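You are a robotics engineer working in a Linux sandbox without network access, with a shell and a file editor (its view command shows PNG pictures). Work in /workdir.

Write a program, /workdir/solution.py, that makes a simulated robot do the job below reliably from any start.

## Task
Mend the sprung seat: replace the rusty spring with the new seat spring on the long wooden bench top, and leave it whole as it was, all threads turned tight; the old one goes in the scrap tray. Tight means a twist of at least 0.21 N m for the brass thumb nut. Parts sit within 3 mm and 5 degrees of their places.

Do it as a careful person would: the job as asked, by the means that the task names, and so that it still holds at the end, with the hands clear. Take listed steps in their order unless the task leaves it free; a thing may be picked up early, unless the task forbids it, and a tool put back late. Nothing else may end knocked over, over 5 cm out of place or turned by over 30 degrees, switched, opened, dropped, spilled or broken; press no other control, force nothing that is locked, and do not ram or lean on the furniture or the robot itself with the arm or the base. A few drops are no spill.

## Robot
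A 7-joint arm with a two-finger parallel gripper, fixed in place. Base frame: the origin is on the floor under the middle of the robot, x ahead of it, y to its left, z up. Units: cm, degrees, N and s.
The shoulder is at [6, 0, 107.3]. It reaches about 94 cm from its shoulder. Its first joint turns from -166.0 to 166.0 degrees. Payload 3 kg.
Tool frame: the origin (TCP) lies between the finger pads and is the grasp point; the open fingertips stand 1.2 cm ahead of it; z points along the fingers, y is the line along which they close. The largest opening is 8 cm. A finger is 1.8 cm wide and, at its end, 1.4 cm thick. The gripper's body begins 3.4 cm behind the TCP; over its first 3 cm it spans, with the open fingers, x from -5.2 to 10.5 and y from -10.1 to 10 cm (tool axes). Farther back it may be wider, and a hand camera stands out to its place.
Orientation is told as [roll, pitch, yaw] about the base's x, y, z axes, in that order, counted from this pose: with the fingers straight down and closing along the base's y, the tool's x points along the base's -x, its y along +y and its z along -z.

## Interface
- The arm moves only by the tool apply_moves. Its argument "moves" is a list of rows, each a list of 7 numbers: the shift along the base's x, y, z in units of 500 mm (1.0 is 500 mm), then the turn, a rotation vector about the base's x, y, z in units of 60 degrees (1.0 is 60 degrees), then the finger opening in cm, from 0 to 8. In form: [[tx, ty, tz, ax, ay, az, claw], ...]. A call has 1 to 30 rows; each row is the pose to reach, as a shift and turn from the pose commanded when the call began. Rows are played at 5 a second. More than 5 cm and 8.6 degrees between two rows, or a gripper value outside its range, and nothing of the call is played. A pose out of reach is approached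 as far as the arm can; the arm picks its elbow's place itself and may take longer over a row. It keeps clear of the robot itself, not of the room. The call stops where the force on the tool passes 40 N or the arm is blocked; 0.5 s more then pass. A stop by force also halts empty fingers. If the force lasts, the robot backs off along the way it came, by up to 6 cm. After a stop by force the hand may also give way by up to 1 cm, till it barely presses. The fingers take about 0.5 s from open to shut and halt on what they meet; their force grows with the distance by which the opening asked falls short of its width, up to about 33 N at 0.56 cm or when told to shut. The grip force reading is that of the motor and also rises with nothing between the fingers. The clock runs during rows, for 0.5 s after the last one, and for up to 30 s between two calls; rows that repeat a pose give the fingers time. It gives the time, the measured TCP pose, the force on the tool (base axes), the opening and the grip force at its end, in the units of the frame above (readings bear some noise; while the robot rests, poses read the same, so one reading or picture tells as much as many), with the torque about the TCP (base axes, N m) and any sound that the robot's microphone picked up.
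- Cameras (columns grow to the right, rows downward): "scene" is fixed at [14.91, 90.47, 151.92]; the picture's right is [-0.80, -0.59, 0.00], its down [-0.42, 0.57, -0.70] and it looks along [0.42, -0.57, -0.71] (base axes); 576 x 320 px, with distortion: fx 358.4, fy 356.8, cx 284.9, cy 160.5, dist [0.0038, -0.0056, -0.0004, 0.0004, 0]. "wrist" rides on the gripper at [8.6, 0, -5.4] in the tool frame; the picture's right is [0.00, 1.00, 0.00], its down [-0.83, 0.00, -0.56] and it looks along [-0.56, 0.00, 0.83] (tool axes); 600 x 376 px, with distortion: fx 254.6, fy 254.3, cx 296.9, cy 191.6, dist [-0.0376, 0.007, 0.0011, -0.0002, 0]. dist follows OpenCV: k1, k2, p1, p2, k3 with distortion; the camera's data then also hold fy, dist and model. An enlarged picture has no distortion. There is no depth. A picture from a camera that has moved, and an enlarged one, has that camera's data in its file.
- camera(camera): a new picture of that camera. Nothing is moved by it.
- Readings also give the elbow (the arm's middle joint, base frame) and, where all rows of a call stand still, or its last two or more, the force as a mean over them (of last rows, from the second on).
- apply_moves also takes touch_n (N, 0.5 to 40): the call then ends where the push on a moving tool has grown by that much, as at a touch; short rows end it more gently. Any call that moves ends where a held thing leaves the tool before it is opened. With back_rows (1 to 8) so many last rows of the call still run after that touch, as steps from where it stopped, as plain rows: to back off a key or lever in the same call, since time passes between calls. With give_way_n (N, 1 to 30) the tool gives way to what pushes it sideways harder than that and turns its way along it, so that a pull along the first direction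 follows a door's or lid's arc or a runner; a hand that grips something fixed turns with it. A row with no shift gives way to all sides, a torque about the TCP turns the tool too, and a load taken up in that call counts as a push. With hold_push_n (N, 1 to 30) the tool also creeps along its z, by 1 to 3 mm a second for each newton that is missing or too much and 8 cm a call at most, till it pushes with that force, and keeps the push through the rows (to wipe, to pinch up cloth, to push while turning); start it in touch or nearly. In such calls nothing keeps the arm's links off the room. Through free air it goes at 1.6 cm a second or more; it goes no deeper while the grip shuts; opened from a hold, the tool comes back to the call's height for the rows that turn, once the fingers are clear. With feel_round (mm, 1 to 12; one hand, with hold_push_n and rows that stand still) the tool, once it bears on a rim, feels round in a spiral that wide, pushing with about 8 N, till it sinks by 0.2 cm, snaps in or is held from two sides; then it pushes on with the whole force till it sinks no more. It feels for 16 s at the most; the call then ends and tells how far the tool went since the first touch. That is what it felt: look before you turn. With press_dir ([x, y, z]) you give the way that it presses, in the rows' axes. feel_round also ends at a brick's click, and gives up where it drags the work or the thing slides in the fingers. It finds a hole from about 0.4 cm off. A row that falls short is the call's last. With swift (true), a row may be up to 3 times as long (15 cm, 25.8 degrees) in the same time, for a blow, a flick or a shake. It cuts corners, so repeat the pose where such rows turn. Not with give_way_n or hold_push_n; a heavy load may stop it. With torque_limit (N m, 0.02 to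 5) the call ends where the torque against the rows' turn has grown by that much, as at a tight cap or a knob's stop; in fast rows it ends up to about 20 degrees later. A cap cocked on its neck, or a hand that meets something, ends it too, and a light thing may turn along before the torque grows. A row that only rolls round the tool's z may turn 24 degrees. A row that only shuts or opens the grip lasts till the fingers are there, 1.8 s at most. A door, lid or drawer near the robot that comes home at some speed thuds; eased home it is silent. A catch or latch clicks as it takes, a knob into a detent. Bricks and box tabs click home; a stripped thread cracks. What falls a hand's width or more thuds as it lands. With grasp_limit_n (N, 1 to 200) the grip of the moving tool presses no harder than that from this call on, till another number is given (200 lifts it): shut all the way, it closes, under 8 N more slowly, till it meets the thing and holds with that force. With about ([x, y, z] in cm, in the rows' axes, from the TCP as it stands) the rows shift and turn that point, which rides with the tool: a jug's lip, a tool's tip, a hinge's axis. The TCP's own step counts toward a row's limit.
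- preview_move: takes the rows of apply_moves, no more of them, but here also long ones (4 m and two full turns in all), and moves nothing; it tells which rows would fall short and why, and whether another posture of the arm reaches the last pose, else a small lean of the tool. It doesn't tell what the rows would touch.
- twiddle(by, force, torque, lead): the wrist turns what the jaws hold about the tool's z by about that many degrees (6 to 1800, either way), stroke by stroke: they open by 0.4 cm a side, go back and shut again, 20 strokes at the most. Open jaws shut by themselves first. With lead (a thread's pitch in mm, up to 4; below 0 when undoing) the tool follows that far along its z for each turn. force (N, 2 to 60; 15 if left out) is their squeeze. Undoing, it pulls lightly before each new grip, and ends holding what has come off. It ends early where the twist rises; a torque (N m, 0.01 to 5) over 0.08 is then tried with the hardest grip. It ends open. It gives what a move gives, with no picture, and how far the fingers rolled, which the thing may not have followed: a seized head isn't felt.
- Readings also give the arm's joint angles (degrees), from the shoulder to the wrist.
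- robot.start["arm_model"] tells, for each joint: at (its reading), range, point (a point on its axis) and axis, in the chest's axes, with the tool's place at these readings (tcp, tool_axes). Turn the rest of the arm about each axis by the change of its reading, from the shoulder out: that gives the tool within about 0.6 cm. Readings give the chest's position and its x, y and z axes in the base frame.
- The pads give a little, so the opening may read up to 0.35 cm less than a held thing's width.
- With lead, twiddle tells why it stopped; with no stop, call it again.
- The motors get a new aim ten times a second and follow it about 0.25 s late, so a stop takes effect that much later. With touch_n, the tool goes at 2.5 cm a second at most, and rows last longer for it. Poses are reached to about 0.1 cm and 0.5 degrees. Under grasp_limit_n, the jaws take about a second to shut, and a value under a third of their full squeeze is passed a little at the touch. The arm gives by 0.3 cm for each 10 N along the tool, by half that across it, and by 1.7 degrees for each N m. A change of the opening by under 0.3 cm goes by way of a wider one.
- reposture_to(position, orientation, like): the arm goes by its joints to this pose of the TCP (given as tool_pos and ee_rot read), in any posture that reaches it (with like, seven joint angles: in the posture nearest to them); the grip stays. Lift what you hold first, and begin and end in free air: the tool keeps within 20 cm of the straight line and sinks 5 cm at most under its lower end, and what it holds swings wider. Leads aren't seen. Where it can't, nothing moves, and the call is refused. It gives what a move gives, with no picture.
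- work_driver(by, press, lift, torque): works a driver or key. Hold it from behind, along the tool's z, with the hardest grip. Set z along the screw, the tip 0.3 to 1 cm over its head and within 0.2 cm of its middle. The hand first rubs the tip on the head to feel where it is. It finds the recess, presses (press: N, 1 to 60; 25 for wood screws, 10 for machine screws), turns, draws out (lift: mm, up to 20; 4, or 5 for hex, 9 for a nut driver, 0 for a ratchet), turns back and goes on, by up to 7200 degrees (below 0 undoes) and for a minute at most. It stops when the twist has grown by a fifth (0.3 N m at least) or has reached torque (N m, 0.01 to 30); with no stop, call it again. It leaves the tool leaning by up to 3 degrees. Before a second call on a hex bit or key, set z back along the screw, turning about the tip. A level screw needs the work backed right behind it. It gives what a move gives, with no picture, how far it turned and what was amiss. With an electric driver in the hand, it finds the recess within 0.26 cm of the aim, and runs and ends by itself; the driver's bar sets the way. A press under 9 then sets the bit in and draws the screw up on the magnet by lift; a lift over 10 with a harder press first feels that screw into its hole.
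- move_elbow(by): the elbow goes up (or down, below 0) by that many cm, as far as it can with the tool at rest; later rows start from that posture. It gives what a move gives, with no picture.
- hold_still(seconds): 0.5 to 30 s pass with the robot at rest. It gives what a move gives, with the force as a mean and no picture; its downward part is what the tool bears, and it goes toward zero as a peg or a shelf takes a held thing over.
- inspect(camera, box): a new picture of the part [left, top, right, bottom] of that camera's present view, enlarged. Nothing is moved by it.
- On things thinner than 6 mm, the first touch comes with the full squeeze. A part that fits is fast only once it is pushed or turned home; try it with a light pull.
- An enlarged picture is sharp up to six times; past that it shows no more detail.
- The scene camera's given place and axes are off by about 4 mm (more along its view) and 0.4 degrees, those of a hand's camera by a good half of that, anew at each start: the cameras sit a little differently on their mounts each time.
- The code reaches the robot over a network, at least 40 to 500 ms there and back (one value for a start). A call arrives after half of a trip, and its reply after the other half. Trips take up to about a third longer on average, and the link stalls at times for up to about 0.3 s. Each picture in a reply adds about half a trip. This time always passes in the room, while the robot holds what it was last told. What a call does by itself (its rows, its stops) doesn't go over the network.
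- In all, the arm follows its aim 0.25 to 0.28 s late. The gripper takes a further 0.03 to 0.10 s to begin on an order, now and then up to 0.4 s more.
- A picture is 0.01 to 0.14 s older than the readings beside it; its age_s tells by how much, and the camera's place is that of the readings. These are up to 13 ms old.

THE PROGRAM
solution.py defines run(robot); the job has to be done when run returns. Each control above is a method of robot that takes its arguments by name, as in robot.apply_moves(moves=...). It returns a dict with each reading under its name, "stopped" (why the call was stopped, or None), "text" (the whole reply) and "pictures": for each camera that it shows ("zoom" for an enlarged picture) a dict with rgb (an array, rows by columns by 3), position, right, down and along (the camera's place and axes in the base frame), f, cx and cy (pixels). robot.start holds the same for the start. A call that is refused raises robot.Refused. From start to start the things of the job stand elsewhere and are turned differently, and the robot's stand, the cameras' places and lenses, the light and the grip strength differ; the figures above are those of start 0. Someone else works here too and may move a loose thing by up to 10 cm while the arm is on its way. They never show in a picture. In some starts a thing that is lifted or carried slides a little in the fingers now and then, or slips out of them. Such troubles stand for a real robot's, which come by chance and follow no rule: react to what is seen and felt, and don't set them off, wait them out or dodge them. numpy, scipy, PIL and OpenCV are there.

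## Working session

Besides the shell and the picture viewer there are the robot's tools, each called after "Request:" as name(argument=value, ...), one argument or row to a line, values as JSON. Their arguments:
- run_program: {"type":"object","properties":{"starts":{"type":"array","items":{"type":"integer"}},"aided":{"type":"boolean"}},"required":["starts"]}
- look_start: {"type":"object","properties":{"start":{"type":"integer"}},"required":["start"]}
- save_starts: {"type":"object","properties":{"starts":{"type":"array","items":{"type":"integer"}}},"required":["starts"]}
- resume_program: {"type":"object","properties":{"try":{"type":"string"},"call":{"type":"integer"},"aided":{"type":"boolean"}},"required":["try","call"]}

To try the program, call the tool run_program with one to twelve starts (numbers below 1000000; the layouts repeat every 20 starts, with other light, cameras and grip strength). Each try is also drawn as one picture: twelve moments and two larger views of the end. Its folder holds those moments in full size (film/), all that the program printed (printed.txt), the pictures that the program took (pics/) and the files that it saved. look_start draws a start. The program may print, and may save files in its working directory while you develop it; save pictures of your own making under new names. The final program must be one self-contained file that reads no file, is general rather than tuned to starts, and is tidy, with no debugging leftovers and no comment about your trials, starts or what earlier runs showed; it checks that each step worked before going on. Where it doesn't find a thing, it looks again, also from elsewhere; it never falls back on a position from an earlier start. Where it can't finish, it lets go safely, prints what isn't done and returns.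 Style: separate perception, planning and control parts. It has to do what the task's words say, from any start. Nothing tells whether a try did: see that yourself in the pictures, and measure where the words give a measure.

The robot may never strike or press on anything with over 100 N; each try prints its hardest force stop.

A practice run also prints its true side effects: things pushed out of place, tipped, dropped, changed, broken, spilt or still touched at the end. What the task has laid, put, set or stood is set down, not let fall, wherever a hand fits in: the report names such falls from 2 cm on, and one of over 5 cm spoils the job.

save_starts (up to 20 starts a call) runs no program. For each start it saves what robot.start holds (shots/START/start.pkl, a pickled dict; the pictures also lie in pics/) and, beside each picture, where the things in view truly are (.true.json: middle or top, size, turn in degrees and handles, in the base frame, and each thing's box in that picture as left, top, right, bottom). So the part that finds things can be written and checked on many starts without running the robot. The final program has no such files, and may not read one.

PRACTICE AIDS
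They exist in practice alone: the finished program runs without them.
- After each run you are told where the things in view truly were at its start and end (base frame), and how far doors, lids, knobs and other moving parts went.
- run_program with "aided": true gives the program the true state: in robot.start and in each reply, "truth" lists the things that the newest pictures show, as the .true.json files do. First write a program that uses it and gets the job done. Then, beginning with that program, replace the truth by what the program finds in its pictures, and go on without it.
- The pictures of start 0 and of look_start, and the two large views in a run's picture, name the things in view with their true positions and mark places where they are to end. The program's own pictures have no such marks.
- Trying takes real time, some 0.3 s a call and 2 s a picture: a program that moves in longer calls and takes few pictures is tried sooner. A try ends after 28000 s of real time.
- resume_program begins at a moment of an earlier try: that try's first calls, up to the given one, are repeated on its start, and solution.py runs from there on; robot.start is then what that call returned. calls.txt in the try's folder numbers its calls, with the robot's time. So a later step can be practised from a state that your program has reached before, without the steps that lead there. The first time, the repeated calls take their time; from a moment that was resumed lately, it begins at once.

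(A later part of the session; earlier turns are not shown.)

```bash
cd /workdir; wc -l src/*.py; cat src/a_geometry.py src/b_parts.py
```

```text
  111 src/a_geometry.py
  222 src/b_parts.py
  159 src/c_view.py
  239 src/d_find.py
  185 src/e_plan.py
  119 src/f_arm.py
  187 src/g_look.py
  328 src/h_job.py
 1550 total
"""Mend the sprung seat: nuts off, bar off, spring exchanged, bar on, nuts tight.

Lengths are in cm, angles in degrees, forces in N and twists in N m, all in the base frame.
"""
from contextlib import suppress
from copy import copy
from dataclasses import dataclass, replace
from itertools import combinations, product
from typing import Callable

import cv2
import numpy as np
from scipy import ndimage
from scipy.optimize import least_squares
from scipy.spatial.transform import Rotation

# ======================================================================================
# Geometry
# ======================================================================================

X, Y, Z = np.eye(3)


class Failure(Exception):
    """The job can't be finished."""


class Mishap(Failure):
    """A step went wrong, and may be tried again."""


def unit(v):
    return v / np.maximum(np.linalg.norm(v, axis=-1, keepdims=True), 1e-9)


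def turn(rotvec):
    return Rotation.from_rotvec(rotvec, degrees=True).as_matrix()


def rotvec(matrix):
    return Rotation.from_matrix(matrix).as_rotvec(degrees=True)


def angle(a, b):
    return float(np.degrees(np.arccos(np.clip(unit(a) @ unit(b), -1, 1))))


def swing(a, b):
    """The shortest turn that takes direction a to direction b."""
    axis = np.cross(a, b)
    if np.linalg.norm(axis) < 1e-6:
        axis = np.cross(a, X if abs(a[0]) < 0.9 else Y)
    return turn(unit(axis) * angle(a, b))


def heading(v):
    return float(np.degrees(np.arctan2(v[1], v[0])))


def wrap(degrees, about=0.0, period=360.0):
    return (degrees - about + period / 2) % period - period / 2 + about


def flat(v):
    return np.array([v[0], v[1], 0.0])


def at_height(p, z):
    return np.array([p[0], p[1], z])


def spacing(a, b):
    """Horizontal distance."""
    return float(np.hypot(a[0] - b[0], a[1] - b[1]))


class Pose:
    """A place and an orientation. Calling it takes points from its frame to the outer one."""

    def __init__(self, p=(0, 0, 0), R=np.eye(3)):
        self.p, self.R = np.array(p, float), np.array(R, float)

    def __call__(self, points):
        return np.asarray(points, float) @ self.R.T + self.p

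    def __matmul__(self, inner):
        return Pose(self(inner.p), self.R @ inner.R)

    def inverse(self):
        return Pose(-self.p @ self.R, self.R.T)

    def shifted(self, shift):
        return Pose(self.p + shift, self.R)

    def nudged(self, step, axes=np.eye(3)):
        """Shifted by step[:3] and turned about its origin by step[3:], both along the given axes."""
        return Pose(self.p + axes @ step[:3], turn(axes @ step[3:]) @ self.R)

    @property
    def axis(self):
        return self.R[:, 2]

    @property
    def tilt(self):
        return angle(self.axis, Z)

    @property
    def yaw(self):
        return heading(self.R[:, 0])


# ======================================================================================
# The parts: their sizes and colours, and the edges that each shows to an eye.
# A part's origin is the middle of its foot (the seat's: of its board's top), z is its axis,
# and x runs along the bar.
# ======================================================================================

STUD_X = 8.5            # the studs, from the middle of the seat
STUD_TOP = 7.15         # heights over the seat's board
BAR_LEVEL = 5.0
NUT_LEVEL = 5.5
BOSS_TOP = 1.2
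BOARD_LEVEL = 5.6       # the board's top over the bench
THREAD_PITCH = 0.125
THREAD_LENGTH = 0.75    # a loose nut rests on its stud this far over the bar
TRAY_FLOOR = 0.4

# Ranges of redness, blueness and lightness, as log ratios against the bench's wood.
ANY = (-9, 9)
WOOD = ((-0.135, 0.09), (-0.24, 0.3), ANY)
STEEL = ((-9, -0.125), (0.15, 9), ANY)
BLACK = ((-9, -0.125), (0.15, 9), (-9, 0.25))
RUST = ((0.045, 0.25), (0.05, 9), (-9, -0.1))
UNLIKE_CUSHION = ((-9, 0.13), ANY, ANY)
BRASS = ((-0.3, 0.5), (-9, -0.3), ANY)
YELLOW = ((-0.3, 0.15), (-9, -0.18), ANY)


def circle(radius, z, count=32):
    """Points and outward normals of a circle round the z axis."""
    a = (np.arange(count) + 0.5) * 2 * np.pi / count
    normals = np.stack([np.cos(a), np.sin(a), 0 * a], 1)
    return normals * radius + Z * z, normals


def rounded_box(half_x, half_y, radius, z, step=0.7):
    """Points and outward normals of a rectangle with round corners."""
    a, b = half_x - radius, half_y - radius
    sides = [((half_x, y), (1, 0)) for y in np.arange(step / 2, b, step)]
    sides += [((x, half_y), (0, 1)) for x in np.arange(step / 2, a, step)]
    sides += [((a + radius * np.cos(t), b + radius * np.sin(t)), (np.cos(t), np.sin(t)))
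              for t in np.linspace(0, np.pi / 2, int(1.5 * radius / step) + 2)[1:-1]]
    quarter = np.array(sides, float)
    whole = np.concatenate([quarter * s for s in ((1, 1), (-1, 1), (-1, -1), (1, -1))])
    points, normals = np.pad(whole, ((0, 0), (0, 0), (0, 1))).transpose(1, 0, 2)
    return points + Z * z, normals


def cylinder(radius, bottom, top, x=0.0):
    return np.concatenate([circle(radius, z, 16)[0] for z in (bottom, top)]) + X * x


def slab(half_x, half_y, radius, bottom, top):
    corner = cylinder(radius, bottom, top)
    return corner + np.sign(corner) * (half_x - radius, half_y - radius, 0)


def lattice(xs, ys, zs):
    return np.array([(x, y, z) for x in xs for y in ys for z in zs], float)


def rim(outline, eye=None, near=True):
    """An outline as an edge (points, tangents): whole, or its side near to or far from the eye."""
    points, normals = outline
    keep = slice(None)
    if eye is not None:
        facing = np.sum(unit(eye - points) * normals, 1)
        keep = facing > 0.05 if near else facing < -0.02
    return points[keep], np.cross(Z, normals[keep])


def flanks(radius, heights, eye):
    """The two lines along which a cylinder's side meets the background."""
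    toward, away = unit(flat(eye)), max(np.linalg.norm(flat(eye)), 1.05 * radius)
    along, across = radius ** 2 / away, radius * np.sqrt(1 - (radius / away) ** 2)
    points = np.array([toward * along + np.cross(Z, toward) * across * s + Z * z
                       for s in (-1, 1) for z in heights])
    return points, np.tile(Z, (len(points), 1))


def joined(*edges):
    return tuple(np.concatenate(column) for column in zip(*edges))


def placed(edges, offset, eye):
    points, tangents = edges(eye - offset)
    return points + offset, tangents


def nut_edges(eye):
    above, below = eye[2] > 1.8, eye[2] < 0.4
    edges = [rim(circle(1.5, 1.8, 40)) if above else rim(circle(1.53, 1.8, 40), eye),
             rim(circle(1.5, 0.4, 40)) if below else rim(circle(1.53, 0.4, 40), eye),
             flanks(1.58, (0.7, 1.1, 1.5), eye)]
    if angle(eye, Z) > 70:
        edges.append(rim(circle(0.98, 0.0), None if below else eye))
    if abs(angle(eye, Z) - 90) > 20:
        edges.append(rim(circle(0.44, 1.8 if above else 0.0, 20)))
    return joined(*edges)


def wire_ring(z, eye, outer, near):
    """The outer or inner contour of a spring's end ring, on the side near to or far from the eye."""
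    points, normals = circle(1.5, z, 48)
    tangents, sight = np.cross(Z, normals), unit(eye - points)
    outward = unit(np.cross(tangents, sight)) * np.sign(eye[2] - z)
    facing = np.sum(sight * normals, 1)
    keep = (facing > -0.1 if outer else facing > -0.3) if near else facing < 0.1
    return (points + outward * (0.32 if outer else -0.32))[keep], tangents[keep]


def spring_edges(eye):
    face, back = (4.66, 0.34) if eye[2] > 2.5 else (0.34, 4.66)
    return joined(wire_ring(face, eye, outer=True, near=False), wire_ring(face, eye, outer=False, near=True),
                  wire_ring(back, eye, outer=True, near=True), flanks(1.82, np.linspace(0.7, 4.3, 10), eye))


def bar_outline(eye):
    face, back = (0.5, 0.0) if eye[2] > 0.25 else (0.0, 0.5)
    edges = [rim(rounded_box(11.8, 2.18, 0.05, face, 0.5), eye, near=False),
             rim(rounded_box(11.8, 2.18, 0.05, back, 0.5), eye)]
    if eye[2] > 5:
        edges += [rim(circle(1.23, 3.2)), rim(circle(1.66, 3.1), eye, near=False)]
    elif angle(eye, Z) < 110:
        edges += [rim(circle(1.66, 3.2), eye), flanks(1.66, np.linspace(1.5, 3.0, 5), eye)]
    return joined(*edges)


def bar_edges(eye):
    holes = [placed(lambda _: rim(circle(0.46, 0.5 * (eye[2] > 0), 16)), X * x, eye)
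             for x in (-STUD_X, STUD_X) if abs(angle(eye, Z) - 90) > 25]
    return joined(bar_outline(eye), *holes)


def board_edges(eye):
    return joined(rim(rounded_box(15, 10, 4.25, 0.0), eye, near=False),
                  rim(rounded_box(15, 10, 4.25, -0.85), eye))


def whole_seat_edges(eye):
    nuts = [placed(nut_edges, np.array([x, 0, NUT_LEVEL]), eye) for x in (-STUD_X, STUD_X)]
    return joined(board_edges(eye), placed(bar_outline, Z * BAR_LEVEL, eye), *nuts)


def tray_edges(eye):
    return joined(rim(rounded_box(6.48, 5.48, 1.0, 2.5), eye, near=False), rim(rounded_box(6.28, 5.28, 0.8, 2.5), eye),
                  rim(rounded_box(6.42, 5.42, 1.0, 0.0, 1.4), eye))


@dataclass(frozen=True, eq=False)
class Kind:
    name: str
    colour: tuple
    edges: Callable
    body: np.ndarray        # corner points of the convex shape that has the colour
    blocks: tuple = ()      # the convex blocks that it is built of, where the body isn't all
    period: int = 0         # the turn about z after which it looks the same; 0 if it is round
    rests: tuple = ((0, 0),)  # the tilts about x at which it rests, each with the range from which it falls there
    reversible: bool = False  # whether it is the same upside down
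    width: float = 0.0      # between the pads
    holds: tuple = ()       # where on its axis the TCP may be, the usual place first
    blur: float = 0.2       # how far off the camera may place it in the hand
    framed: float = 1.0     # the share of its outline at which another colour begins

    @property
    def middle(self):
        return (self.body.min(0) + self.body.max(0)) / 2

    @property
    def grip(self):
        return self.holds[0]

    @property
    def length(self):
        return np.ptp(self.body[:, 0])

    @property
    def solids(self):
        return self.blocks or (self.body,)

    @property
    def bulk(self):
        """Points that fill the box round its body."""
        return lattice(*(np.linspace(low, high, int((high - low) / 1.2) + 2)
                         for low, high in zip(self.body.min(0), self.body.max(0))))

    def depth(self, attitude):
        """How far it reaches under its origin."""
        return -min((block @ attitude.T)[:, 2].min() for block in self.solids)


BOARD = slab(15, 10, 4.25, -0.85, 0)
PLATE = lattice((-11.8, -4, 4, 11.8), (-2.2, 2.2), (0, 0.5))
TRAY_WALLS = [lattice((-6.5, 6.5), (5.2 * s, 5.5 * s), (0, 2.5)) for s in (-1, 1)] + \
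             [lattice((6.2 * s, 6.5 * s), (-5.5, 5.5), (0, 2.5)) for s in (-1, 1)]
SEAT_POSTS = [cylinder(radius, 0, top, x) for radius, top in ((1.85, BAR_LEVEL), (0.4, STUD_TOP))
              for x in (-STUD_X, STUD_X)]

NUT = Kind("brass thumb nut", BRASS, nut_edges, np.concatenate([cylinder(1.57, 0.4, 1.8), circle(1.0, 0, 16)[0]]),
           rests=((0, 42), (90, 18), (180, 30)), width=3.15, holds=(1.5, 0.9, 0.3), blur=0.5)
NEW_SPRING = Kind("new seat spring", STEEL, spring_edges, cylinder(1.85, 0, 5),
                  rests=((0, 18), (90, 25)), reversible=True, width=3.65, holds=(4.3, 3.5, 2.5), blur=0.5)
RUSTY_SPRING = replace(NEW_SPRING, name="rusty spring", colour=RUST)
BAR = Kind("mounting bar", BLACK, bar_edges, PLATE, (PLATE, cylinder(1.65, 0, 3.2)), 180,
           rests=((0, 35), (101, 10)), width=3.3, holds=(2.1, 2.5))
TRAY = Kind("scrap tray", YELLOW, tray_edges, slab(6.5, 5.5, 1.0, 0, 2.5),
            (slab(6.5, 5.5, 1.0, 0, TRAY_FLOOR), *TRAY_WALLS), 180)
SEAT = Kind("sprung seat", UNLIKE_CUSHION, board_edges, BOARD,
            (BOARD, slab(16.5, 11.5, 5.5, -BOARD_LEVEL, -0.9), cylinder(1.0, 0, BOSS_TOP), *SEAT_POSTS), 180,
            framed=0.5)


@dataclass(eq=False)
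class Thing:
    kind: Kind
    pose: Pose
    fallen: bool = False    # it fell since it was last seen, and may lie any way up

    @property
    def middle(self):
        return self.pose(self.kind.middle)
```

```bash
cd /workdir; cat src/c_view.py src/d_find.py
```

```text
# ======================================================================================
# Perception
# ======================================================================================

def camera_pose(picture):
    axes = np.stack([picture[k] for k in ("right", "down", "along")], 1)
    return Pose(picture["position"], Rotation.from_matrix(axes).as_matrix())


class View:
    """One picture of the hand camera, with its camera model."""

    def __init__(self, picture, tool, opening, mount, wood=None):
        self.picture, self.tool = picture, tool
        self.rgb = cv2.GaussianBlur(picture["rgb"].astype(np.float32), (0, 0), 0.7)
        red, green, blue = np.log(self.rgb + 4).transpose(2, 0, 1)
        self.tint = np.stack([red - green, blue - green, green], -1)
        self.wood = np.median(self.tint[::4, ::4], (0, 1)) if wood is None else wood
        self.camera = tool @ mount
        self.clear = np.ones(self.rgb.shape[:2], np.float32)
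        for piece in finger_pieces(opening):
            self.hide(tool(piece))

    def hide(self, points):
        """Leaves out the part of the picture that a convex block covers."""
        cv2.fillConvexPoly(self.clear, cv2.convexHull(self.project(points).round().astype(np.int32)), 0)

    def without(self, blocks):
        view = copy(self)
        view.clear = self.clear.copy()
        for block in blocks:
            view.hide(block)
        return view

    def mask(self, colour):
        """How much each pixel has a colour, from 0 to 1."""
        low, high = np.array(colour).T + self.wood
        depth = np.minimum(self.tint - low, high - self.tint) / (0.05, 0.1, 0.3)
        return np.clip(depth + 0.5, 0, 1).prod(-1).astype(np.float32)

    def rays(self, pixels):
        """The directions in which pixels look."""
        lens = self.picture
        matrix = np.array([[lens["f"], 0, lens["cx"]], [0, lens.get("fy", lens["f"]), lens["cy"]], [0, 0, 1]])
        plane = cv2.undistortPoints(pixels[:, None], matrix, np.array(lens.get("dist", np.zeros(5))))[:, 0]
        return np.pad(plane, ((0, 0), (0, 1)), constant_values=1) @ self.camera.R.T

    def project(self, points):
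        """Pixel coordinates of points; those far outside the view land far outside the picture."""
        v = (np.asarray(points, float) - self.camera.p) @ self.camera.R
        depth = np.maximum(v[..., 2], 1e-3)
        x, y = np.clip(v[..., 0] / depth, -2, 2), np.clip(v[..., 1] / depth, -2, 2)
        k1, k2, p1, p2, k3 = self.picture.get("dist", np.zeros(5))
        r2 = np.minimum(x * x + y * y, 2.5)
        gain = 1 + r2 * (k1 + r2 * (k2 + r2 * k3))
        u = x * gain + 2 * p1 * x * y + p2 * (r2 + 2 * x * x)
        w = y * gain + p1 * (r2 + 2 * y * y) + 2 * p2 * x * y
        f = self.picture["f"]
        return np.stack([self.picture["cx"] + f * u, self.picture["cy"] + self.picture.get("fy", f) * w], -1)

    def sample(self, image, pixels):
        """Values of a picture-sized image at pixel coordinates, zero outside."""
        grid = pixels.reshape(-1, 2).astype(np.float32)
        rows = np.pad(grid, ((0, -len(grid) % 1000 or 1000 * (len(grid) == 0)), (0, 0))).reshape(-1, 1000, 2)
        values = cv2.remap(image, rows, None, cv2.INTER_LINEAR)
        return values.reshape(-1, *image.shape[2:])[:len(grid)].reshape(*pixels.shape[:-1], *image.shape[2:])

    def sees(self, pixels):
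        """Whether pixels lie in the picture and beside the fingers."""
        return self.sample(self.clear, pixels) > 0.99

    def trace(self, edges, pose, span):
        """Looks across each of a model's edges, up to span pixels, for an edge in the picture.

        Gives the model's points that are in view, their normals in the picture, the pixels
        found and a weight from 0 to 1 for each.
        """
        points, tangents = edges(pose.inverse()(self.camera.p))
        pixels = self.project(pose(points))
        along = unit(self.project(pose(points + 0.02 * tangents)) - pixels)
        normals = along[:, ::-1] * (1, -1)
        steps = np.arange(-span - 1.5, span + 1.51, 0.5)
        lines = pixels[:, None] + steps[None, :, None] * normals[:, None]
        seen = self.sees(lines[:, [0, len(steps) // 2, -1]]).all(1)
        points, normals, along, pixels, lines = (a[seen] for a in (points, normals, along, pixels, lines))
        profile = sum(self.sample(self.rgb, lines + s * along[:, None]) for s in (-1, 0, 1)) / 3
        slope = np.linalg.norm(profile[:, 4:] - profile[:, :-4], axis=2)
        contrast = slope / (profile[:, 2:-2].mean(2) + 25)
        inner = slope[:, 1:-1]
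        peaks = (inner >= slope[:, :-2]) & (inner > slope[:, 2:])
        merit = peaks * np.tanh(contrast[:, 1:-1] / 0.35) * np.exp(-0.5 * (steps[3:-3] / span) ** 2)
        best, row = merit.argmax(1), np.arange(len(points))
        before, at, after = (slope[row, best + k] for k in range(3))
        offset = steps[3:-3][best] + 0.25 * (before - after) / np.minimum(before - 2 * at + after, -1e-6)
        weight = peaks[row, best] * np.clip((contrast[row, best + 1] - 0.05) / 0.2, 0, 1)
        return points, normals, pixels + np.clip(offset, -span, span)[:, None] * normals, weight

    def misses(self, traced, pose):
        """How far, in weighted pixels, each traced edge lies from the model at a pose."""
        points, normals, found, weight = traced
        return np.sum((self.project(pose(points)) - found) * normals, 1) * weight

    def support(self, edges, pose, within=1.2):
        """The share of a model's edges in view that the picture bears out, and their number.

        Edges count by how well they fix the model in the direction in which it is worst fixed.
        """
        points, normals, found, weight = self.trace(edges, pose, 2 * within)
        hits = weight * (np.abs(np.sum((self.project(pose(points)) - found) * normals, 1)) < within)
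        say = (normals @ circle(1, 0, 24)[1][:12, :2].T) ** 2
        return float(np.min((hits @ say + 5 * hits.sum() / max(len(hits), 1)) / (say.sum(0) + 5))), len(points)


def robust(misses, scale):
    """Residuals whose squares level off for outliers."""
    return misses / np.sqrt(1 + (misses / scale) ** 2) / 0.5


def fit_pose(views, edges, pose, freedom, axes=np.eye(3), spans=(6, 4, 2.5, 1.5)):
    """Moves a model onto the edges in the pictures. freedom: how far each of six ways may go."""
    freedom, step = np.array(freedom, float), np.zeros(6)
    for span in spans:
        traced = [view.trace(edges, pose.nudged(step * freedom, axes), span) for view in views]

        def residuals(s):
            moved = pose.nudged(s * freedom, axes)
            return np.concatenate([s] + [robust(v.misses(t, moved), span / 2.5) for v, t in zip(views, traced)])
        step = least_squares(residuals, step, max_nfev=8).x
    return pose.nudged(step * freedom, axes)


def fit_mount(views, mount, edges, pose, spans=(7, 5, 3, 2, 1.5, 1.5)):
    """Finds how the hand camera truly sits on its mount, with the pose of a level model."""
    freedom = np.array([0.25] * 3 + [0.3] * 3 + [2, 2, 2, 0, 0, 5])
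    step = np.zeros(12)

    def apply(s):
        for view in views:
            view.camera = view.tool @ mount.nudged(s[:6] * freedom[:6])
        return pose.nudged(s[6:] * freedom[6:])
    for span in spans:
        moved = apply(step)
        traced = [view.trace(edges, moved, span) for view in views]

        def residuals(s):
            moved = apply(s)
            return np.concatenate([s] + [robust(v.misses(t, moved), span / 2.5) for v, t in zip(views, traced)])
        step = least_squares(residuals, step, max_nfev=8).x
    return mount.nudged(step[:6] * freedom[:6]), apply(step)


def finger_pieces(opening):
    """Corner points, in the tool frame, of the convex pieces of the fingers that the camera sees."""
    sections = ((1.25, 0.95, 0.0, 1.5), (-1.3, 1.0, 0.0, 1.6), (-4.5, 1.9, 1.6, 5.2))
    rings = [lattice((-half, half), (opening / 2 + inner, opening / 2 + outer), (z,))
             for z, half, inner, outer in sections]
    return [np.concatenate(pair) * (1, side, 1) for side in (-1, 1) for pair in zip(rings, rings[1:])]


def outline_match(view, mask, kind, attitudes, spots, margin=0.3):
    """For a thing at each of many spots: how far its colour ends at its outline, up to 1."""
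    attitudes = np.broadcast_to(attitudes, (len(spots), 3, 3))
    body = kind.body @ attitudes.transpose(0, 2, 1)
    sight = unit(spots + attitudes @ kind.middle - view.camera.p)
    across = unit(np.cross(sight, view.camera.R[:, 1]))[:, None]
    up = np.cross(sight[:, None], across)
    a = np.linspace(0, 2 * np.pi, 20, endpoint=False)[None, :, None]
    outermost = np.argmax((np.cos(a) * across + np.sin(a) * up) @ body.transpose(0, 2, 1), 2)
    corners = spots[:, None] + np.take_along_axis(body, outermost[..., None], 1)
    normals = (np.cos(a + np.pi / 20) * across + np.sin(a + np.pi / 20) * up) * (margin + 0.01 * kind.length)
    sides = np.roll(corners, -1, 1) - corners
    lengths = np.linalg.norm(np.cross(sides, sight[:, None]), axis=2)
    contrast, seen = 0, 0
    for share in (1 / 6, 1 / 2, 5 / 6):
        inner, outer = (view.project(corners + share * sides + way * normals) for way in (-1, 1))
        weight = lengths * view.sees(inner) * view.sees(outer)
        contrast = contrast + np.sum(weight * (view.sample(mask, inner) - view.sample(mask, outer)), 1)
        seen = seen + weight.sum(1)
    return contrast / np.maximum(seen, 0.7 * 3 * lengths.sum(1))


def backing(views, edges, pose):
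    """The share of a model's edges that the pictures bear out."""
    shares, counts = np.array([view.support(edges, pose) for view in views]).T
    return float(shares @ counts / max(counts.sum(), 0.4 * len(edges(Z * 30)[0])))


def likeness(views, kind, pose):
    """How well the pictures show a thing at a pose, by colour and by edges, up to 1."""
    colour = [outline_match(view, view.mask(kind.colour), kind, pose.R, pose.p[None])[0] for view in views]
    return float(np.sqrt(max(0, *colour) / kind.framed * backing(views, kind.edges, pose)))


def refine(views, kind, pose, spans=(6, 4, 2.5, 1.5)):
    """Fits a thing that stands or lies on a level surface."""
    yaw = 8 if kind.period or 30 < pose.tilt < 150 else 0
    return fit_pose(views, kind.edges, pose, (0.6, 0.6, 0, 0, 0, yaw), spans=spans)


def snap(view, kind, pose):
    """Moves a roughly placed thing onto the edges in a picture."""
    steps = np.arange(-12, 13) / 8 if kind.period else np.arange(-8, 9) / 12
    shifts, best = lattice(steps, steps, (0,)), []
    for yaw in range(-4, 5) if kind.period else range(-12, 13, 4) if 30 < pose.tilt < 150 else (0,):
        turned = Pose(pose(kind.middle), turn(Z * yaw) @ pose.R) @ Pose(-kind.middle)
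        match = edge_match(view, kind.edges, turned, shifts)
        best.append((match.max(), turned.shifted(shifts[match.argmax()])))
    return max(best, key=lambda entry: entry[0])[1]


def attitudes(kind, fallen):
    """The ways in which a thing may rest."""
    return [turn(Z * yaw) @ turn(X * tilt) for tilt, _ in kind.rests if fallen or not tilt
            for yaw in range(0, 360 if tilt else 180, 5 if kind.period else 20 if tilt == 90 else 360)]


def upended(kind, pose):
    return pose @ Pose(2 * kind.middle, turn(X * 180))


def resting(kind, pose, ground):
    """The pose into which a thing falls on level ground."""
    tilt = min((rest for rest, _ in kind.rests), key=lambda rest: abs(rest - pose.tilt))
    attitude = turn(unit(np.cross(Z, pose.axis)) * (tilt - pose.tilt)) @ pose.R
    middle = pose(kind.middle)
    return Pose(at_height(middle - attitude @ kind.middle, ground(middle) + kind.depth(attitude)), attitude)


def search(view, kind, ground, near, radius, fallen=False):
    """Poses, the likeliest first, at which a picture may show a thing resting on the ground."""
    mask, steps = view.mask(kind.colour), np.arange(-radius, radius, 0.35 + 0.02 * kind.length)
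    cells = np.stack(np.meshgrid(steps, steps, [0.0]), -1).reshape(-1, 3)
    cells = cells[np.linalg.norm(cells, axis=1) < radius] + flat(near)
    cells[:, 2] = ground(cells)
    probes = kind.body[::len(kind.body) // 10] - kind.middle
    probes -= 0.5 * unit(probes)
    found = []
    for attitude in attitudes(kind, fallen):
        spots = cells - flat(attitude @ kind.middle) + Z * kind.depth(attitude)
        inside = view.project(spots[:, None] + (probes + kind.middle) @ attitude.T)
        spots = spots[view.sample(mask, inside).mean(1) > 0.35]
        if len(spots):
            match = outline_match(view, mask, kind, attitude, spots)
            found += [(match[i], Pose(spots[i], attitude)) for i in np.argsort(-match)[:40] if match[i] > 0.25]
    poses = []
    for _, pose in sorted(found, key=lambda entry: -entry[0]):
        alike = [other for other in poses if spacing(pose(kind.middle), other(kind.middle)) < 2.0]
        if len(poses) < 8 and all(angle(pose.axis, other.axis) > 30 for other in alike):
            poses.append(pose)
    return [refine([view], kind, snap(view, kind, pose)) for pose in poses]


def tumbled(views, kind, near):
    """Poses, any way up and at any height, in which a thing near a place fits its colour in several views."""
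    random, masks = np.random.default_rng(0), [view.mask(kind.colour) for view in views]
    turns = Rotation.from_quat(random.normal(size=(6000, 4))).as_matrix()
    middles = near + random.normal(size=(6000, 3)) * (1.5 + 0.05 * kind.length)
    for keep, stride in zip((150, 100, 70, 50, 35, 25, 18, 12, 12), 1.5 * 0.72 ** np.arange(9)):
        softened = [cv2.GaussianBlur(mask, (0, 0), 6 * stride) for mask in masks]
        match = sum(outline_match(view, mask, kind, turns, middles - turns @ kind.middle, max(0.5 * stride, 0.2))
                    for view, mask in zip(views, softened)).reshape(-1, 20)
        best = (20 * np.arange(len(match)) + match.argmax(1))[np.argsort(-match.max(1))[:keep]]
        poses = [Pose(middles[i] - turns[i] @ kind.middle, turns[i]) for i in best]
        jitter = random.normal(size=(20 * keep, 6)) * stride * (np.arange(20 * keep)[:, None] % 20 > 0)
        middles = np.repeat(middles[best], 20, 0) + 0.6 * jitter[:, :3]
        turns = np.repeat(turns[best], 20, 0) @ turn(jitter[:, 3:] * (20, 60 / kind.length ** 0.7, 60 / kind.length ** 0.7))
    distinct = [pose for i, pose in enumerate(poses) if not any(
        8 > min(angle(pose.axis, other.axis), angle(pose.axis, -other.axis)) and
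        np.linalg.norm(pose(kind.middle) - other(kind.middle)) < 0.5 for other in poses[:i])][:5]
    twins = [twin for pose in distinct for twin in (pose, upended(kind, pose)) if not kind.reversible or twin.tilt < 90]
    return [fit_pose(views, kind.edges, twin, (0.5, 0.5, 0.5, 8, 8, 8)) for twin in twins]


def spot_seat(view):
    """The whole seat, from two brass nuts at the studs' distance with the cushion round them."""
    _, _, stats, centres = cv2.connectedComponentsWithStats((view.mask(BRASS) > 0.5).astype(np.uint8))
    blobs = [i for i in np.argsort(-stats[:, cv2.CC_STAT_AREA])[:25] if i and stats[i, cv2.CC_STAT_AREA] > 20]
    if len(blobs) < 2:
        return None
    board, guesses = view.mask(SEAT.colour), []
    for a, b in combinations([ray / -ray[2] for ray in view.rays(centres[blobs]) if ray[2] < -0.2], 2):
        depth = 2 * STUD_X / np.linalg.norm(a - b)
        pose = Pose(view.camera.p + depth * (a + b) / 2 - Z * (NUT_LEVEL + 1), turn(Z * heading(a - b)))
        if 10 < depth < 70:
            guesses.append((outline_match(view, board, SEAT, pose.R, pose.p[None])[0], pose))
    for match, pose in sorted(guesses, key=lambda entry: -entry[0])[:3]:
        pose = fit_pose([view], whole_seat_edges, pose, (1, 1, 1, 0, 0, 3))
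        if match > 0.2 and backing([view], whole_seat_edges, pose) > 0.5:
            return pose
    return None


def edge_match(view, edges, pose, shifts):
    """For a model at each of many shifts: how strong the picture's edges are along its own."""
    points, tangents = edges(pose.inverse()(view.camera.p))
    along = unit(view.project(pose(points + 0.02 * tangents)) - view.project(pose(points)))
    pixels, across = view.project(pose(points) + shifts[:, None]), 1.5 * along[:, ::-1] * (1, -1)
    a, b = view.sample(view.rgb, pixels + across), view.sample(view.rgb, pixels - across)
    contrast = np.linalg.norm(a - b, axis=2) / ((a + b).mean(2) / 2 + 25)
    seen = view.sees(pixels + across) & view.sees(pixels - across)
    return np.sum(np.tanh(contrast / 0.35) * seen, 1) / np.maximum(seen.sum(1), 0.6 * len(points))


def see_in_hand(view, kind, expected, tilts=()):
    """A held thing's pose in the tool frame and how well the picture backs it.

    It can only move between the pads. At each of the tilts it is also sought well away from
    where it was; a slide straight down counts as the likeliest.
    """
    tool, before = view.tool, view.tool @ expected

    def oddness(shifts, degrees):
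        return 0.1 * np.linalg.norm(shifts * (1, 1, 0), axis=-1) + 0.1 * np.maximum(shifts[..., 2], 0) + degrees / 120
    shifts = lattice(np.arange(-1.6, 1.7, 0.1), (0,), np.arange(-1.0, 2.3, 0.1)) @ tool.R.T
    seeds = [before]
    for degrees in tilts:
        pose = tool @ Pose(R=turn(Y * degrees)) @ expected
        match = edge_match(view, kind.edges, pose, shifts) - oddness(shifts, 0) / 2
        seeds += [pose.shifted(shifts[np.argmax(match)])]
    freedom = (0.4, 0.05, 0.4, 0.5, 3, 3 if kind.period else 0.5)
    fits = [fit_pose([view], kind.edges, seed, freedom, tool.R, (5, 3, 2, 2)) for seed in seeds]
    shares = np.array([view.support(kind.edges, fit, 1.6)[0] for fit in fits])
    odd = [oddness(fit(Z * kind.grip) - before(Z * kind.grip), angle(fit.axis, before.axis)) for fit in fits]
    best = np.argmax(shares - odd)
    return tool.inverse() @ fits[best], float(shares[best])


def slide(view, kind, first, last):
    """The move between two sightings in the hand: straight down, if that explains them."""
    middle, up = first(kind.middle), Z @ view.tool.R
    sight = unit(middle - view.tool.inverse()(view.camera.p))
    across = up - sight * (up @ sight)
    drop = Pose(up * (across @ (last(kind.middle) - middle)) / (across @ across + 0.02))
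    if np.linalg.norm(last(kind.body) - drop(first(kind.body)), axis=1).max() < kind.blur:
        return drop
    return last @ first.inverse()


class Terrain:
    """The height of whatever stands round the seat, on a grid."""

    CELL, SPAN = 0.5, 70
    LEVELS = (30, 22, 16, 12, 9, 7, 5.5, 4, 3, 2, 1, 0)

    def __init__(self, centre, bench):
        steps = np.arange(-self.SPAN, self.SPAN, self.CELL)
        self.bench = bench
        self.cells = np.stack(np.meshgrid(steps, steps, [0.0], indexing="ij"), -1)[:, :, 0] + at_height(centre, bench)
        self.clutter = np.full(self.cells.shape[:2], float(self.LEVELS[0]), np.float32)
        self.seen = np.zeros(self.clutter.shape, bool)

    def carve(self, view):
        """Wherever the camera sees bare wood, the space in front of it is empty."""
        around = cv2.medianBlur(view.rgb.astype(np.uint8), 21).astype(np.float32)
        plain = np.abs(view.rgb - around).max(2) < 0.17 * around.max(2) + 3
        wood = cv2.erode((view.mask(WOOD) > 0.5) * plain * view.clear, np.ones((5, 5)))
        _, labels, stats, _ = cv2.connectedComponentsWithStats(wood.astype(np.uint8))
        wood *= stats[labels, cv2.CC_STAT_AREA] > 0.03 * wood.size
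        for level in self.LEVELS:
            pixels = view.project(self.cells + Z * level)
            self.clutter[(view.sample(wood, pixels) > 0.5) & (self.clutter > level)] = level
        self.seen |= view.sees(pixels)

    def index(self, points):
        steps = np.rint((np.asarray(points)[..., :2] - self.cells[0, 0, :2]) / self.CELL)
        return np.clip(steps, 0, len(self.cells) - 1).astype(np.int32)

    def stamp(self, thing):
        """A thing's heights over the bench."""
        heights = np.zeros_like(self.clutter)
        for points in sorted(map(thing.pose, thing.kind.solids), key=lambda block: block[:, 2].max()):
            cv2.fillConvexPoly(heights, cv2.convexHull(self.index(points)[:, ::-1].copy()),
                               points[:, 2].max() - self.bench)
        return heights

    def explain(self, thing):
        """Takes a known thing out of the clutter."""
        self.clutter[ndimage.distance_transform_edt(self.stamp(thing) <= 0) < 2.0 / self.CELL] = 0

    def heaps(self):
        """The clutter's heights; where its top wasn't seen, it is taken to rise steeply."""
        inside = cv2.distanceTransform(np.uint8(self.clutter * self.seen > 0), cv2.DIST_L2, 3) * self.CELL
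        return np.minimum(self.clutter * self.seen, 2 + 4 * inside)

    def ground(self, things, margin=0.0, clutter=True):
        """A function that gives the height under points, with everything widened by a margin."""
        heights = np.max([self.heaps() * clutter] + [self.stamp(thing) for thing in things], 0)
        size = 2 * int(round(margin / self.CELL)) + 1
        heights = self.bench + cv2.dilate(heights, cv2.getStructuringElement(cv2.MORPH_ELLIPSE, (size, size)))
        return lambda points: heights[tuple(np.moveaxis(self.index(points), -1, 0))]

    def room(self, things):
        """A function that gives how far points lie from anything but bare bench."""
        bare = np.max([self.clutter] + [self.stamp(thing) for thing in things], 0) <= 0
        distances = ndimage.distance_transform_edt(bare) * self.CELL
        return lambda points: distances[tuple(np.moveaxis(self.index(points), -1, 0))]
```

```bash
cd /workdir; cat src/e_plan.py src/f_arm.py
```

```text
# ======================================================================================
# Planning
# ======================================================================================

SHOULDER = np.array([6.0, 0.0, 107.3])
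ARM_FOLDED, ARM_LENGTH = 20.5, 71.0  # from the shoulder to the middle of the wrist
WRIST_BACK, WRIST_ASIDE = 20.7, 8.8  # from the TCP to the middle of the wrist
NEAREST = 24.0                      # the TCP keeps this far from the shoulder's column
ROLL_RANGE = (-100.0, 190.0)        # the tool's yaw, counted from the arm's bearing
FINGERS_DOWN = np.diag([-1.0, 1.0, -1.0])
APPROACH = 5.0                      # the hand comes in and draws back this far along its fingers
OPEN_BY = 1.8                       # the jaws open this much wider than a thing


def bearing(point):
    return heading(point - SHOULDER)


def stance(tool):
    """A tool pose as x, y, z, its lean about x and y, and its yaw within the wrist's range."""
    lean = swing(-Z, tool.axis)
    yaw = heading((lean.T @ tool.R @ FINGERS_DOWN)[:, 0])
    return np.array([*tool.p, *rotvec(lean)[:2], wrap(yaw, bearing(tool.p) + np.mean(ROLL_RANGE))])


def tool_pose(values):
    return Pose(values[:3], turn([*values[3:5], 0]) @ turn(Z * values[5]) @ FINGERS_DOWN)


def aimed(place, yaw, lean=0.0):
    """A tool pose with the fingers leaning away from the robot."""
    return tool_pose([*place, *(turn(Z * bearing(place)) @ Y * -lean)[:2], yaw])


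def slack(places, axes):
    """How far within the arm's reach tool places and directions lie; below 0 outside it."""
    way = places - SHOULDER
    stretch = np.hypot(np.sum(way * axes, -1) - WRIST_BACK, np.linalg.norm(np.cross(way, axes), axis=-1) - WRIST_ASIDE)
    return np.min([ARM_LENGTH - stretch, stretch - ARM_FOLDED, np.linalg.norm(way[..., :2], axis=-1) - NEAREST], 0)


def awkwardness(tool):
    """A cost for holding the tool at a pose; infinite where the arm can't."""
    values, spare = stance(tool), slack(tool.p, tool.axis)
    if spare < 0 or not ROLL_RANGE[0] <= values[5] - bearing(tool.p) <= ROLL_RANGE[1]:
        return np.inf
    lean = np.linalg.norm(values[3:5])
    outward = unit(flat(tool.axis)) @ unit(flat(tool.p - SHOULDER))
    return abs(values[5]) / 45 + lean / 3 * (1.5 - outward / 2) + 2 * max(0.0, 1.5 - spare)


def hand_points(opening):
    """Points on the underside of the hand, in the tool frame."""
    fingers = [lattice((-half, half), (side * (opening / 2 + out),), (z,)) for side in (-1, 1)
               for half, out, z in ((0.9, 0, 1.2), (0.9, 1.4, 1.2), (1.0, 1.7, -1.3), (1.3, 2.6, -2.1), (1.5, 3.5, -2.9))]
    body = [lattice((-half, 0, half), np.linspace(-10.2, 10.2, 14), (z,)) for half, z in ((2.4, -3.4), (3.3, -6.4))]
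    boxes = [lattice(xs, (-2.4, 0, 2.4), (z,))
             for xs, z in (((-5.2, -3.8), -3.9), ((5, 7, 9, 10.5), -4.2), ((-5.5, 12), -7))]
    return np.concatenate([*fingers, *body, *boxes, lattice((-4, 4), np.linspace(-10, 10, 7), (-10,))])


def headroom(ground, tool, opening):
    """How far the hand and the wrist stay over the ground, at a pose and on the way in to it."""
    inward = unit(np.cross(tool.axis, np.cross(SHOULDER - tool.p, tool.axis)))
    wrist = tool.p - WRIST_BACK * tool.axis + WRIST_ASIDE * inward + lattice((-6, -2, 2, 6), (-6, -2, 2, 6), (-7,))
    points = np.concatenate([tool(hand_points(opening)), wrist])
    points = points - np.linspace(0, APPROACH, 5)[:, None, None] * tool.axis
    return float(np.min(points[..., 2] - ground(points)))


def viewpoint(ground, mount, target, distance, side=0.0, lean=0.0):
    """A tool pose from which the camera looks at a target, or None."""
    for farther, more_lean in product((0, 4, 9, 15), (0, 15, -15, 30, -30, -45)):
        R = aimed(target, bearing(target) + side, lean + more_lean).R
        tool = Pose(target - R @ (mount.p + (distance + farther) * mount.axis), R)
        tool = tool.shifted(Z * max(0.0, 3 - headroom(ground, tool, 8)))
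        if awkwardness(tool) < np.inf:
            return tool
    return None


def route(ground, start, goal, points, clearance, load=None):
    """Stances from over start to over goal that keep points clear of the ground.

    With a load (its points in the tool frame), the way stays low and over level ground.
    """
    first, last = stance(start), stance(goal)
    share = np.linspace(0, 1, 41)
    line = first + share[:, None] * (last - first)
    turns = np.array([tool_pose(values).R for values in line])
    points = points if load is None else np.concatenate([points, load])
    offsets = np.einsum("nij,mj->nmi", turns, points)
    middle, detours = (first[:2] + last[:2]) / 2, np.arange(-24, 25, 4 if load is not None else 12)
    best = (np.inf, None)
    for via in middle + lattice(detours, detours, (0,))[:, :2]:
        corners = np.array([first[:2], via, last[:2]])
        marks = np.cumsum([0, *np.linalg.norm(np.diff(corners, axis=0), axis=1) + 1e-6])
        way, path = share * marks[-1], line.copy()
        path[:, 0], path[:, 1] = (np.interp(way, marks, column) for column in corners.T)
        under = ground(path[:, None, :3] + offsets)
        need = np.max(under - offsets[..., 2], 1) + clearance
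        heights = np.max(need - 1.5 * np.maximum(np.abs(way[:, None] - way) - 1.2, 0), 1)
        path[:, 2] = np.maximum(heights, line[:, 2]) if load is None else heights
        cost = marks[-1] + np.abs(np.diff([first[2], *path[:, 2], last[2]])).sum()
        if load is not None:
            under = under[:, -len(load):]
            drop = path[:, 2] + offsets[:, -len(load):, 2].min(1) - under.min(1)
            cost += marks[-1] * np.mean(0.5 * drop + 3 * (np.ptp(under, axis=1) > 0.6))
        cost += 100 * max(0, -slack(path[:, :3], turns[:, :, 2]).min())
        if cost < best[0]:
            best = (cost, path)
    return best[1]


def grips(thing, ground):
    """Ways to grip a thing, the best first: the tool's pose and the thing's pose in the tool frame."""
    kind, ways = thing.kind, []
    poses = [thing.pose]
    if kind.body is NEW_SPRING.body and thing.pose.tilt > 45:
        poses.append(thing.pose @ Pose(2 * kind.middle, turn(X * 180)))
    for pose in poses:
        tipped = 20 < pose.tilt < 160
        if kind.period:
            closings = [pose.R[:, 0], -pose.R[:, 0], pose.R[:, 1], -pose.R[:, 1]]
        elif tipped:
            closings = [unit(np.cross(Z, pose.axis)) * s for s in (-1, 1)]
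        else:
            closings = [unit(np.cross(pose.axis, turn(Z * yaw) @ X)) for yaw in range(0, 360, 10)]
        for (rank, closing), lean, back in product(enumerate(closings), range(-48, 49, 6), (0, 0.3, 0.6)):
            along = turn(closing * lean) @ unit(closing * closing[2] - Z)
            place = pose(Z * (kind.grip - 0.6 * tipped)) - back * along
            tool = Pose(place, np.stack([np.cross(closing, along), closing, along], 1))
            cost = awkwardness(tool) + angle(-along, pose.axis) / 2 + 10 * back + (10 if kind.period and rank > 1 else 0)
            if cost < np.inf:
                room = headroom(ground, tool, kind.width + OPEN_BY)
                if room > 0.2:
                    ways.append((cost - 6 * min(room, 0.3 * kind.grip), tool, tool.inverse() @ pose))
    return [way[1:] for way in sorted(ways, key=lambda way: way[0])]


def placing(kind, held, goal, ground, now, tip=0.0):
    """The best tool pose that puts a held thing at a goal, or None.

    The thing may be left tipped by up to tip degrees, where it will right itself.
    """
    ways = []
    for spin, tipped in product(range(0, 360, kind.period or 10), (0, tip / 2, -tip / 2, tip, -tip) if tip else (0,)):
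        tool = goal @ Pose(R=turn(Z * spin)) @ held.inverse()
        tool = Pose(goal.p, turn(tool.R[:, 1] * tipped)) @ tool.shifted(-goal.p)
        tool = tool.shifted(Z * (kind.depth(tool.R @ held.R) - kind.depth(goal.R)))
        cost = awkwardness(tool) + abs(stance(tool)[5] - stance(now)[5]) / 90 + 3 * abs(tipped)
        if cost < np.inf and headroom(ground, tool, kind.width + OPEN_BY) > 0.05:
            ways.append((cost, tool))
    return min(ways, key=lambda way: way[0])[1] if ways else None


def parking_spots(kind, room, bench, now, seat):
    """Poses on the bare bench, the best first: roomy, in easy reach and near."""
    steps = np.arange(-46, 47, 2.0)
    cells = lattice(steps, steps, (0,)) + at_height(seat.p, bench)
    away = np.linalg.norm((cells - SHOULDER)[:, :2], axis=1)
    costs = (np.linalg.norm(cells - at_height(now.p, bench), axis=1) + 0.5 * np.linalg.norm(cells - seat.p, axis=1)
             + 3 * np.maximum(38 - away, 0) + 3 * np.maximum(away - 68, 0))
    spots = []
    for yaw in (0, 25, -25, 50, -50, 90) if kind.period else (0,):
        attitude = turn(Z * (seat.yaw + yaw))
        free = room(cells[:, None] + kind.bulk[kind.bulk[:, 2] == 0] @ attitude.T).min(1)
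        total = costs + abs(yaw) / 8 - 2.5 * np.minimum(free, 5)
        spots += [(total[i], Pose(cells[i], attitude)) for i in np.flatnonzero(free > 2.5)]
    return [pose for _, pose in sorted(spots, key=lambda spot: spot[0])[:400]]


def parking(kind, held, spots, ground, now):
    """The first of the spots that leaves room to set a thing down and to grip it afresh, with the tool's pose."""
    for spare in (0.5, 0.0):
        for goal in spots:
            fresh = [aimed(goal(Z * kind.grip), goal.yaw + 90 + yaw) for yaw in ((0,) if kind.period else (0, -40, 40))]
            if not spare or all(awkwardness(tool) < 3 and headroom(ground, tool, kind.width + OPEN_BY) > 0.25
                                for tool in fresh):
                tool = placing(kind, held, goal, ground, now, tip=0 if kind.period else 16)
                if tool is not None:
                    return goal, tool
    raise Mishap("there is no room to set it down")


# ======================================================================================
# Control
# ======================================================================================

BRISK, STEADY, SLOW, CREEP = 3.5, 1.4, 0.5, 0.2     # cm a row
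TURN_PACE = 7.5                                     # degrees a row
BRUSH, TOUCH, TUG = 4.0, 6.0, 12.0                  # the forces at which moves stop


class Arm:
    """Moves the tool and the fingers, and notices when a move or a grip goes wrong."""

    def __init__(self, robot):
        self.robot, self.reading = robot, robot.start
        self.aim = self.tool
        self.claw = min(self.opening, 8.0)
        self.gripped = None         # the width of what the fingers hold

    @property
    def tool(self):
        turned = Rotation.from_euler("xyz", self.reading["ee_rot"], degrees=True).as_matrix()
        return Pose(self.reading["tool_pos"], turned @ FINGERS_DOWN)

    @property
    def opening(self):
        return self.reading["opening"]

    @property
    def twist(self):
        return self.reading["ft_torque"][2]

    def picture(self):
        return self.robot.camera(camera="wrist")["pictures"]["wrist"]

    def play(self, steps, **options):
        """Plays rows given as shifts and turns from the aim. Tells whether they ran to their end."""
        rows = [[*map(float, step / (50, 50, 50, 60, 60, 60)), float(self.claw)] for step in steps]
        self.reading = self.robot.apply_moves(moves=rows, **options)
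        self.aim = self.aim.nudged(steps[-1])
        astray = np.linalg.norm(self.tool.p - self.aim.p) > 0.8 or \
            np.linalg.norm(rotvec(self.tool.R @ self.aim.R.T)) > 4
        ran = not (self.reading["stopped"] or astray)
        if not ran or "hold_push_n" in options:
            self.aim = self.tool
        if "left the tool" in (self.reading["stopped"] or ""):
            self.rest()
        self.check_hold()
        return ran

    def rest(self):
        self.reading = self.robot.hold_still(seconds=1.0)
        self.check_hold()

    def check_hold(self):
        if self.gripped and self.opening < self.gripped - 0.7:
            self.gripped = None
            raise Mishap("it slipped out of the fingers")

    def follow(self, stances, pace, **options):
        """Goes through stances at an even pace. Tells whether it got to the last."""
        path = np.array([stance(self.aim), *stances])
        legs = np.diff(path, axis=0)
        turns = np.linalg.norm(legs[:, 3:5], axis=1) + np.abs(legs[:, 5])
        marks = np.cumsum([0, *np.maximum(np.linalg.norm(legs[:, :3], axis=1) / pace, turns / TURN_PACE) + 1e-6])
        times = [*np.linspace(0, marks[-1], int(marks[-1]) + 2)[1:], marks[-1]]
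        poses = [tool_pose([np.interp(t, marks, column) for column in path.T]) for t in times]
        for first in range(0, len(poses), 23):
            steps = [np.append(pose.p - self.aim.p, rotvec(pose.R @ self.aim.R.T)) for pose in poses[first:first + 23]]
            if not self.play(steps, **options):
                return False
        return True

    def travel(self, stances, pace):
        if not self.follow(stances, pace):
            raise Mishap("the arm didn't get where it was sent")

    def move(self, tool, pace):
        self.travel([stance(tool)], pace)

    def settle(self, tool):
        """Moves to a pose nearby, and takes out the error that is left."""
        self.move(tool, SLOW)
        for _ in range(2):
            error = tool.p - self.tool.p
            if spacing(error, 0 * error) > 0.05:
                self.move(self.aim.shifted(error), SLOW)

    def feel_to(self, tool, pace, touch=TOUCH):
        """Moves towards a pose till it gets there (True) or, twice running, meets something."""
        while not self.follow([stance(tool)], pace, touch_n=touch):
            met = self.tool.p
            if self.follow([stance(tool)], min(pace, CREEP), touch_n=touch):
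                break
            if np.linalg.norm(self.tool.p - met) < 0.25:
                return False
        return True

    def feel_for_hole(self):
        """Presses lightly and circles till what is held sinks."""
        self.play([np.zeros(6)] * 10, hold_push_n=5, feel_round=3, press_dir=[0, 0, -1])

    def roll(self, degrees, place, pace, **options):
        """Turns the upright tool about its own axis, while the TCP goes to a place."""
        whole = np.array([*(place - self.aim.p), 0, 0, degrees])
        count = int(abs(degrees) / pace) + 1
        return self.play([whole * min(row / count, 1) for row in range(1, count + 2)], **options)

    def open(self, opening):
        self.gripped, self.claw = None, opening
        self.play([np.zeros(6)])

    def grip(self, width):
        self.claw = 0.0
        self.play([np.zeros(6)] * 2)
        if abs(self.opening - width) > 0.45:
            raise Mishap(f"the fingers shut to {self.opening:.1f} cm, not to {width:.1f} cm")
        self.gripped = self.opening
```

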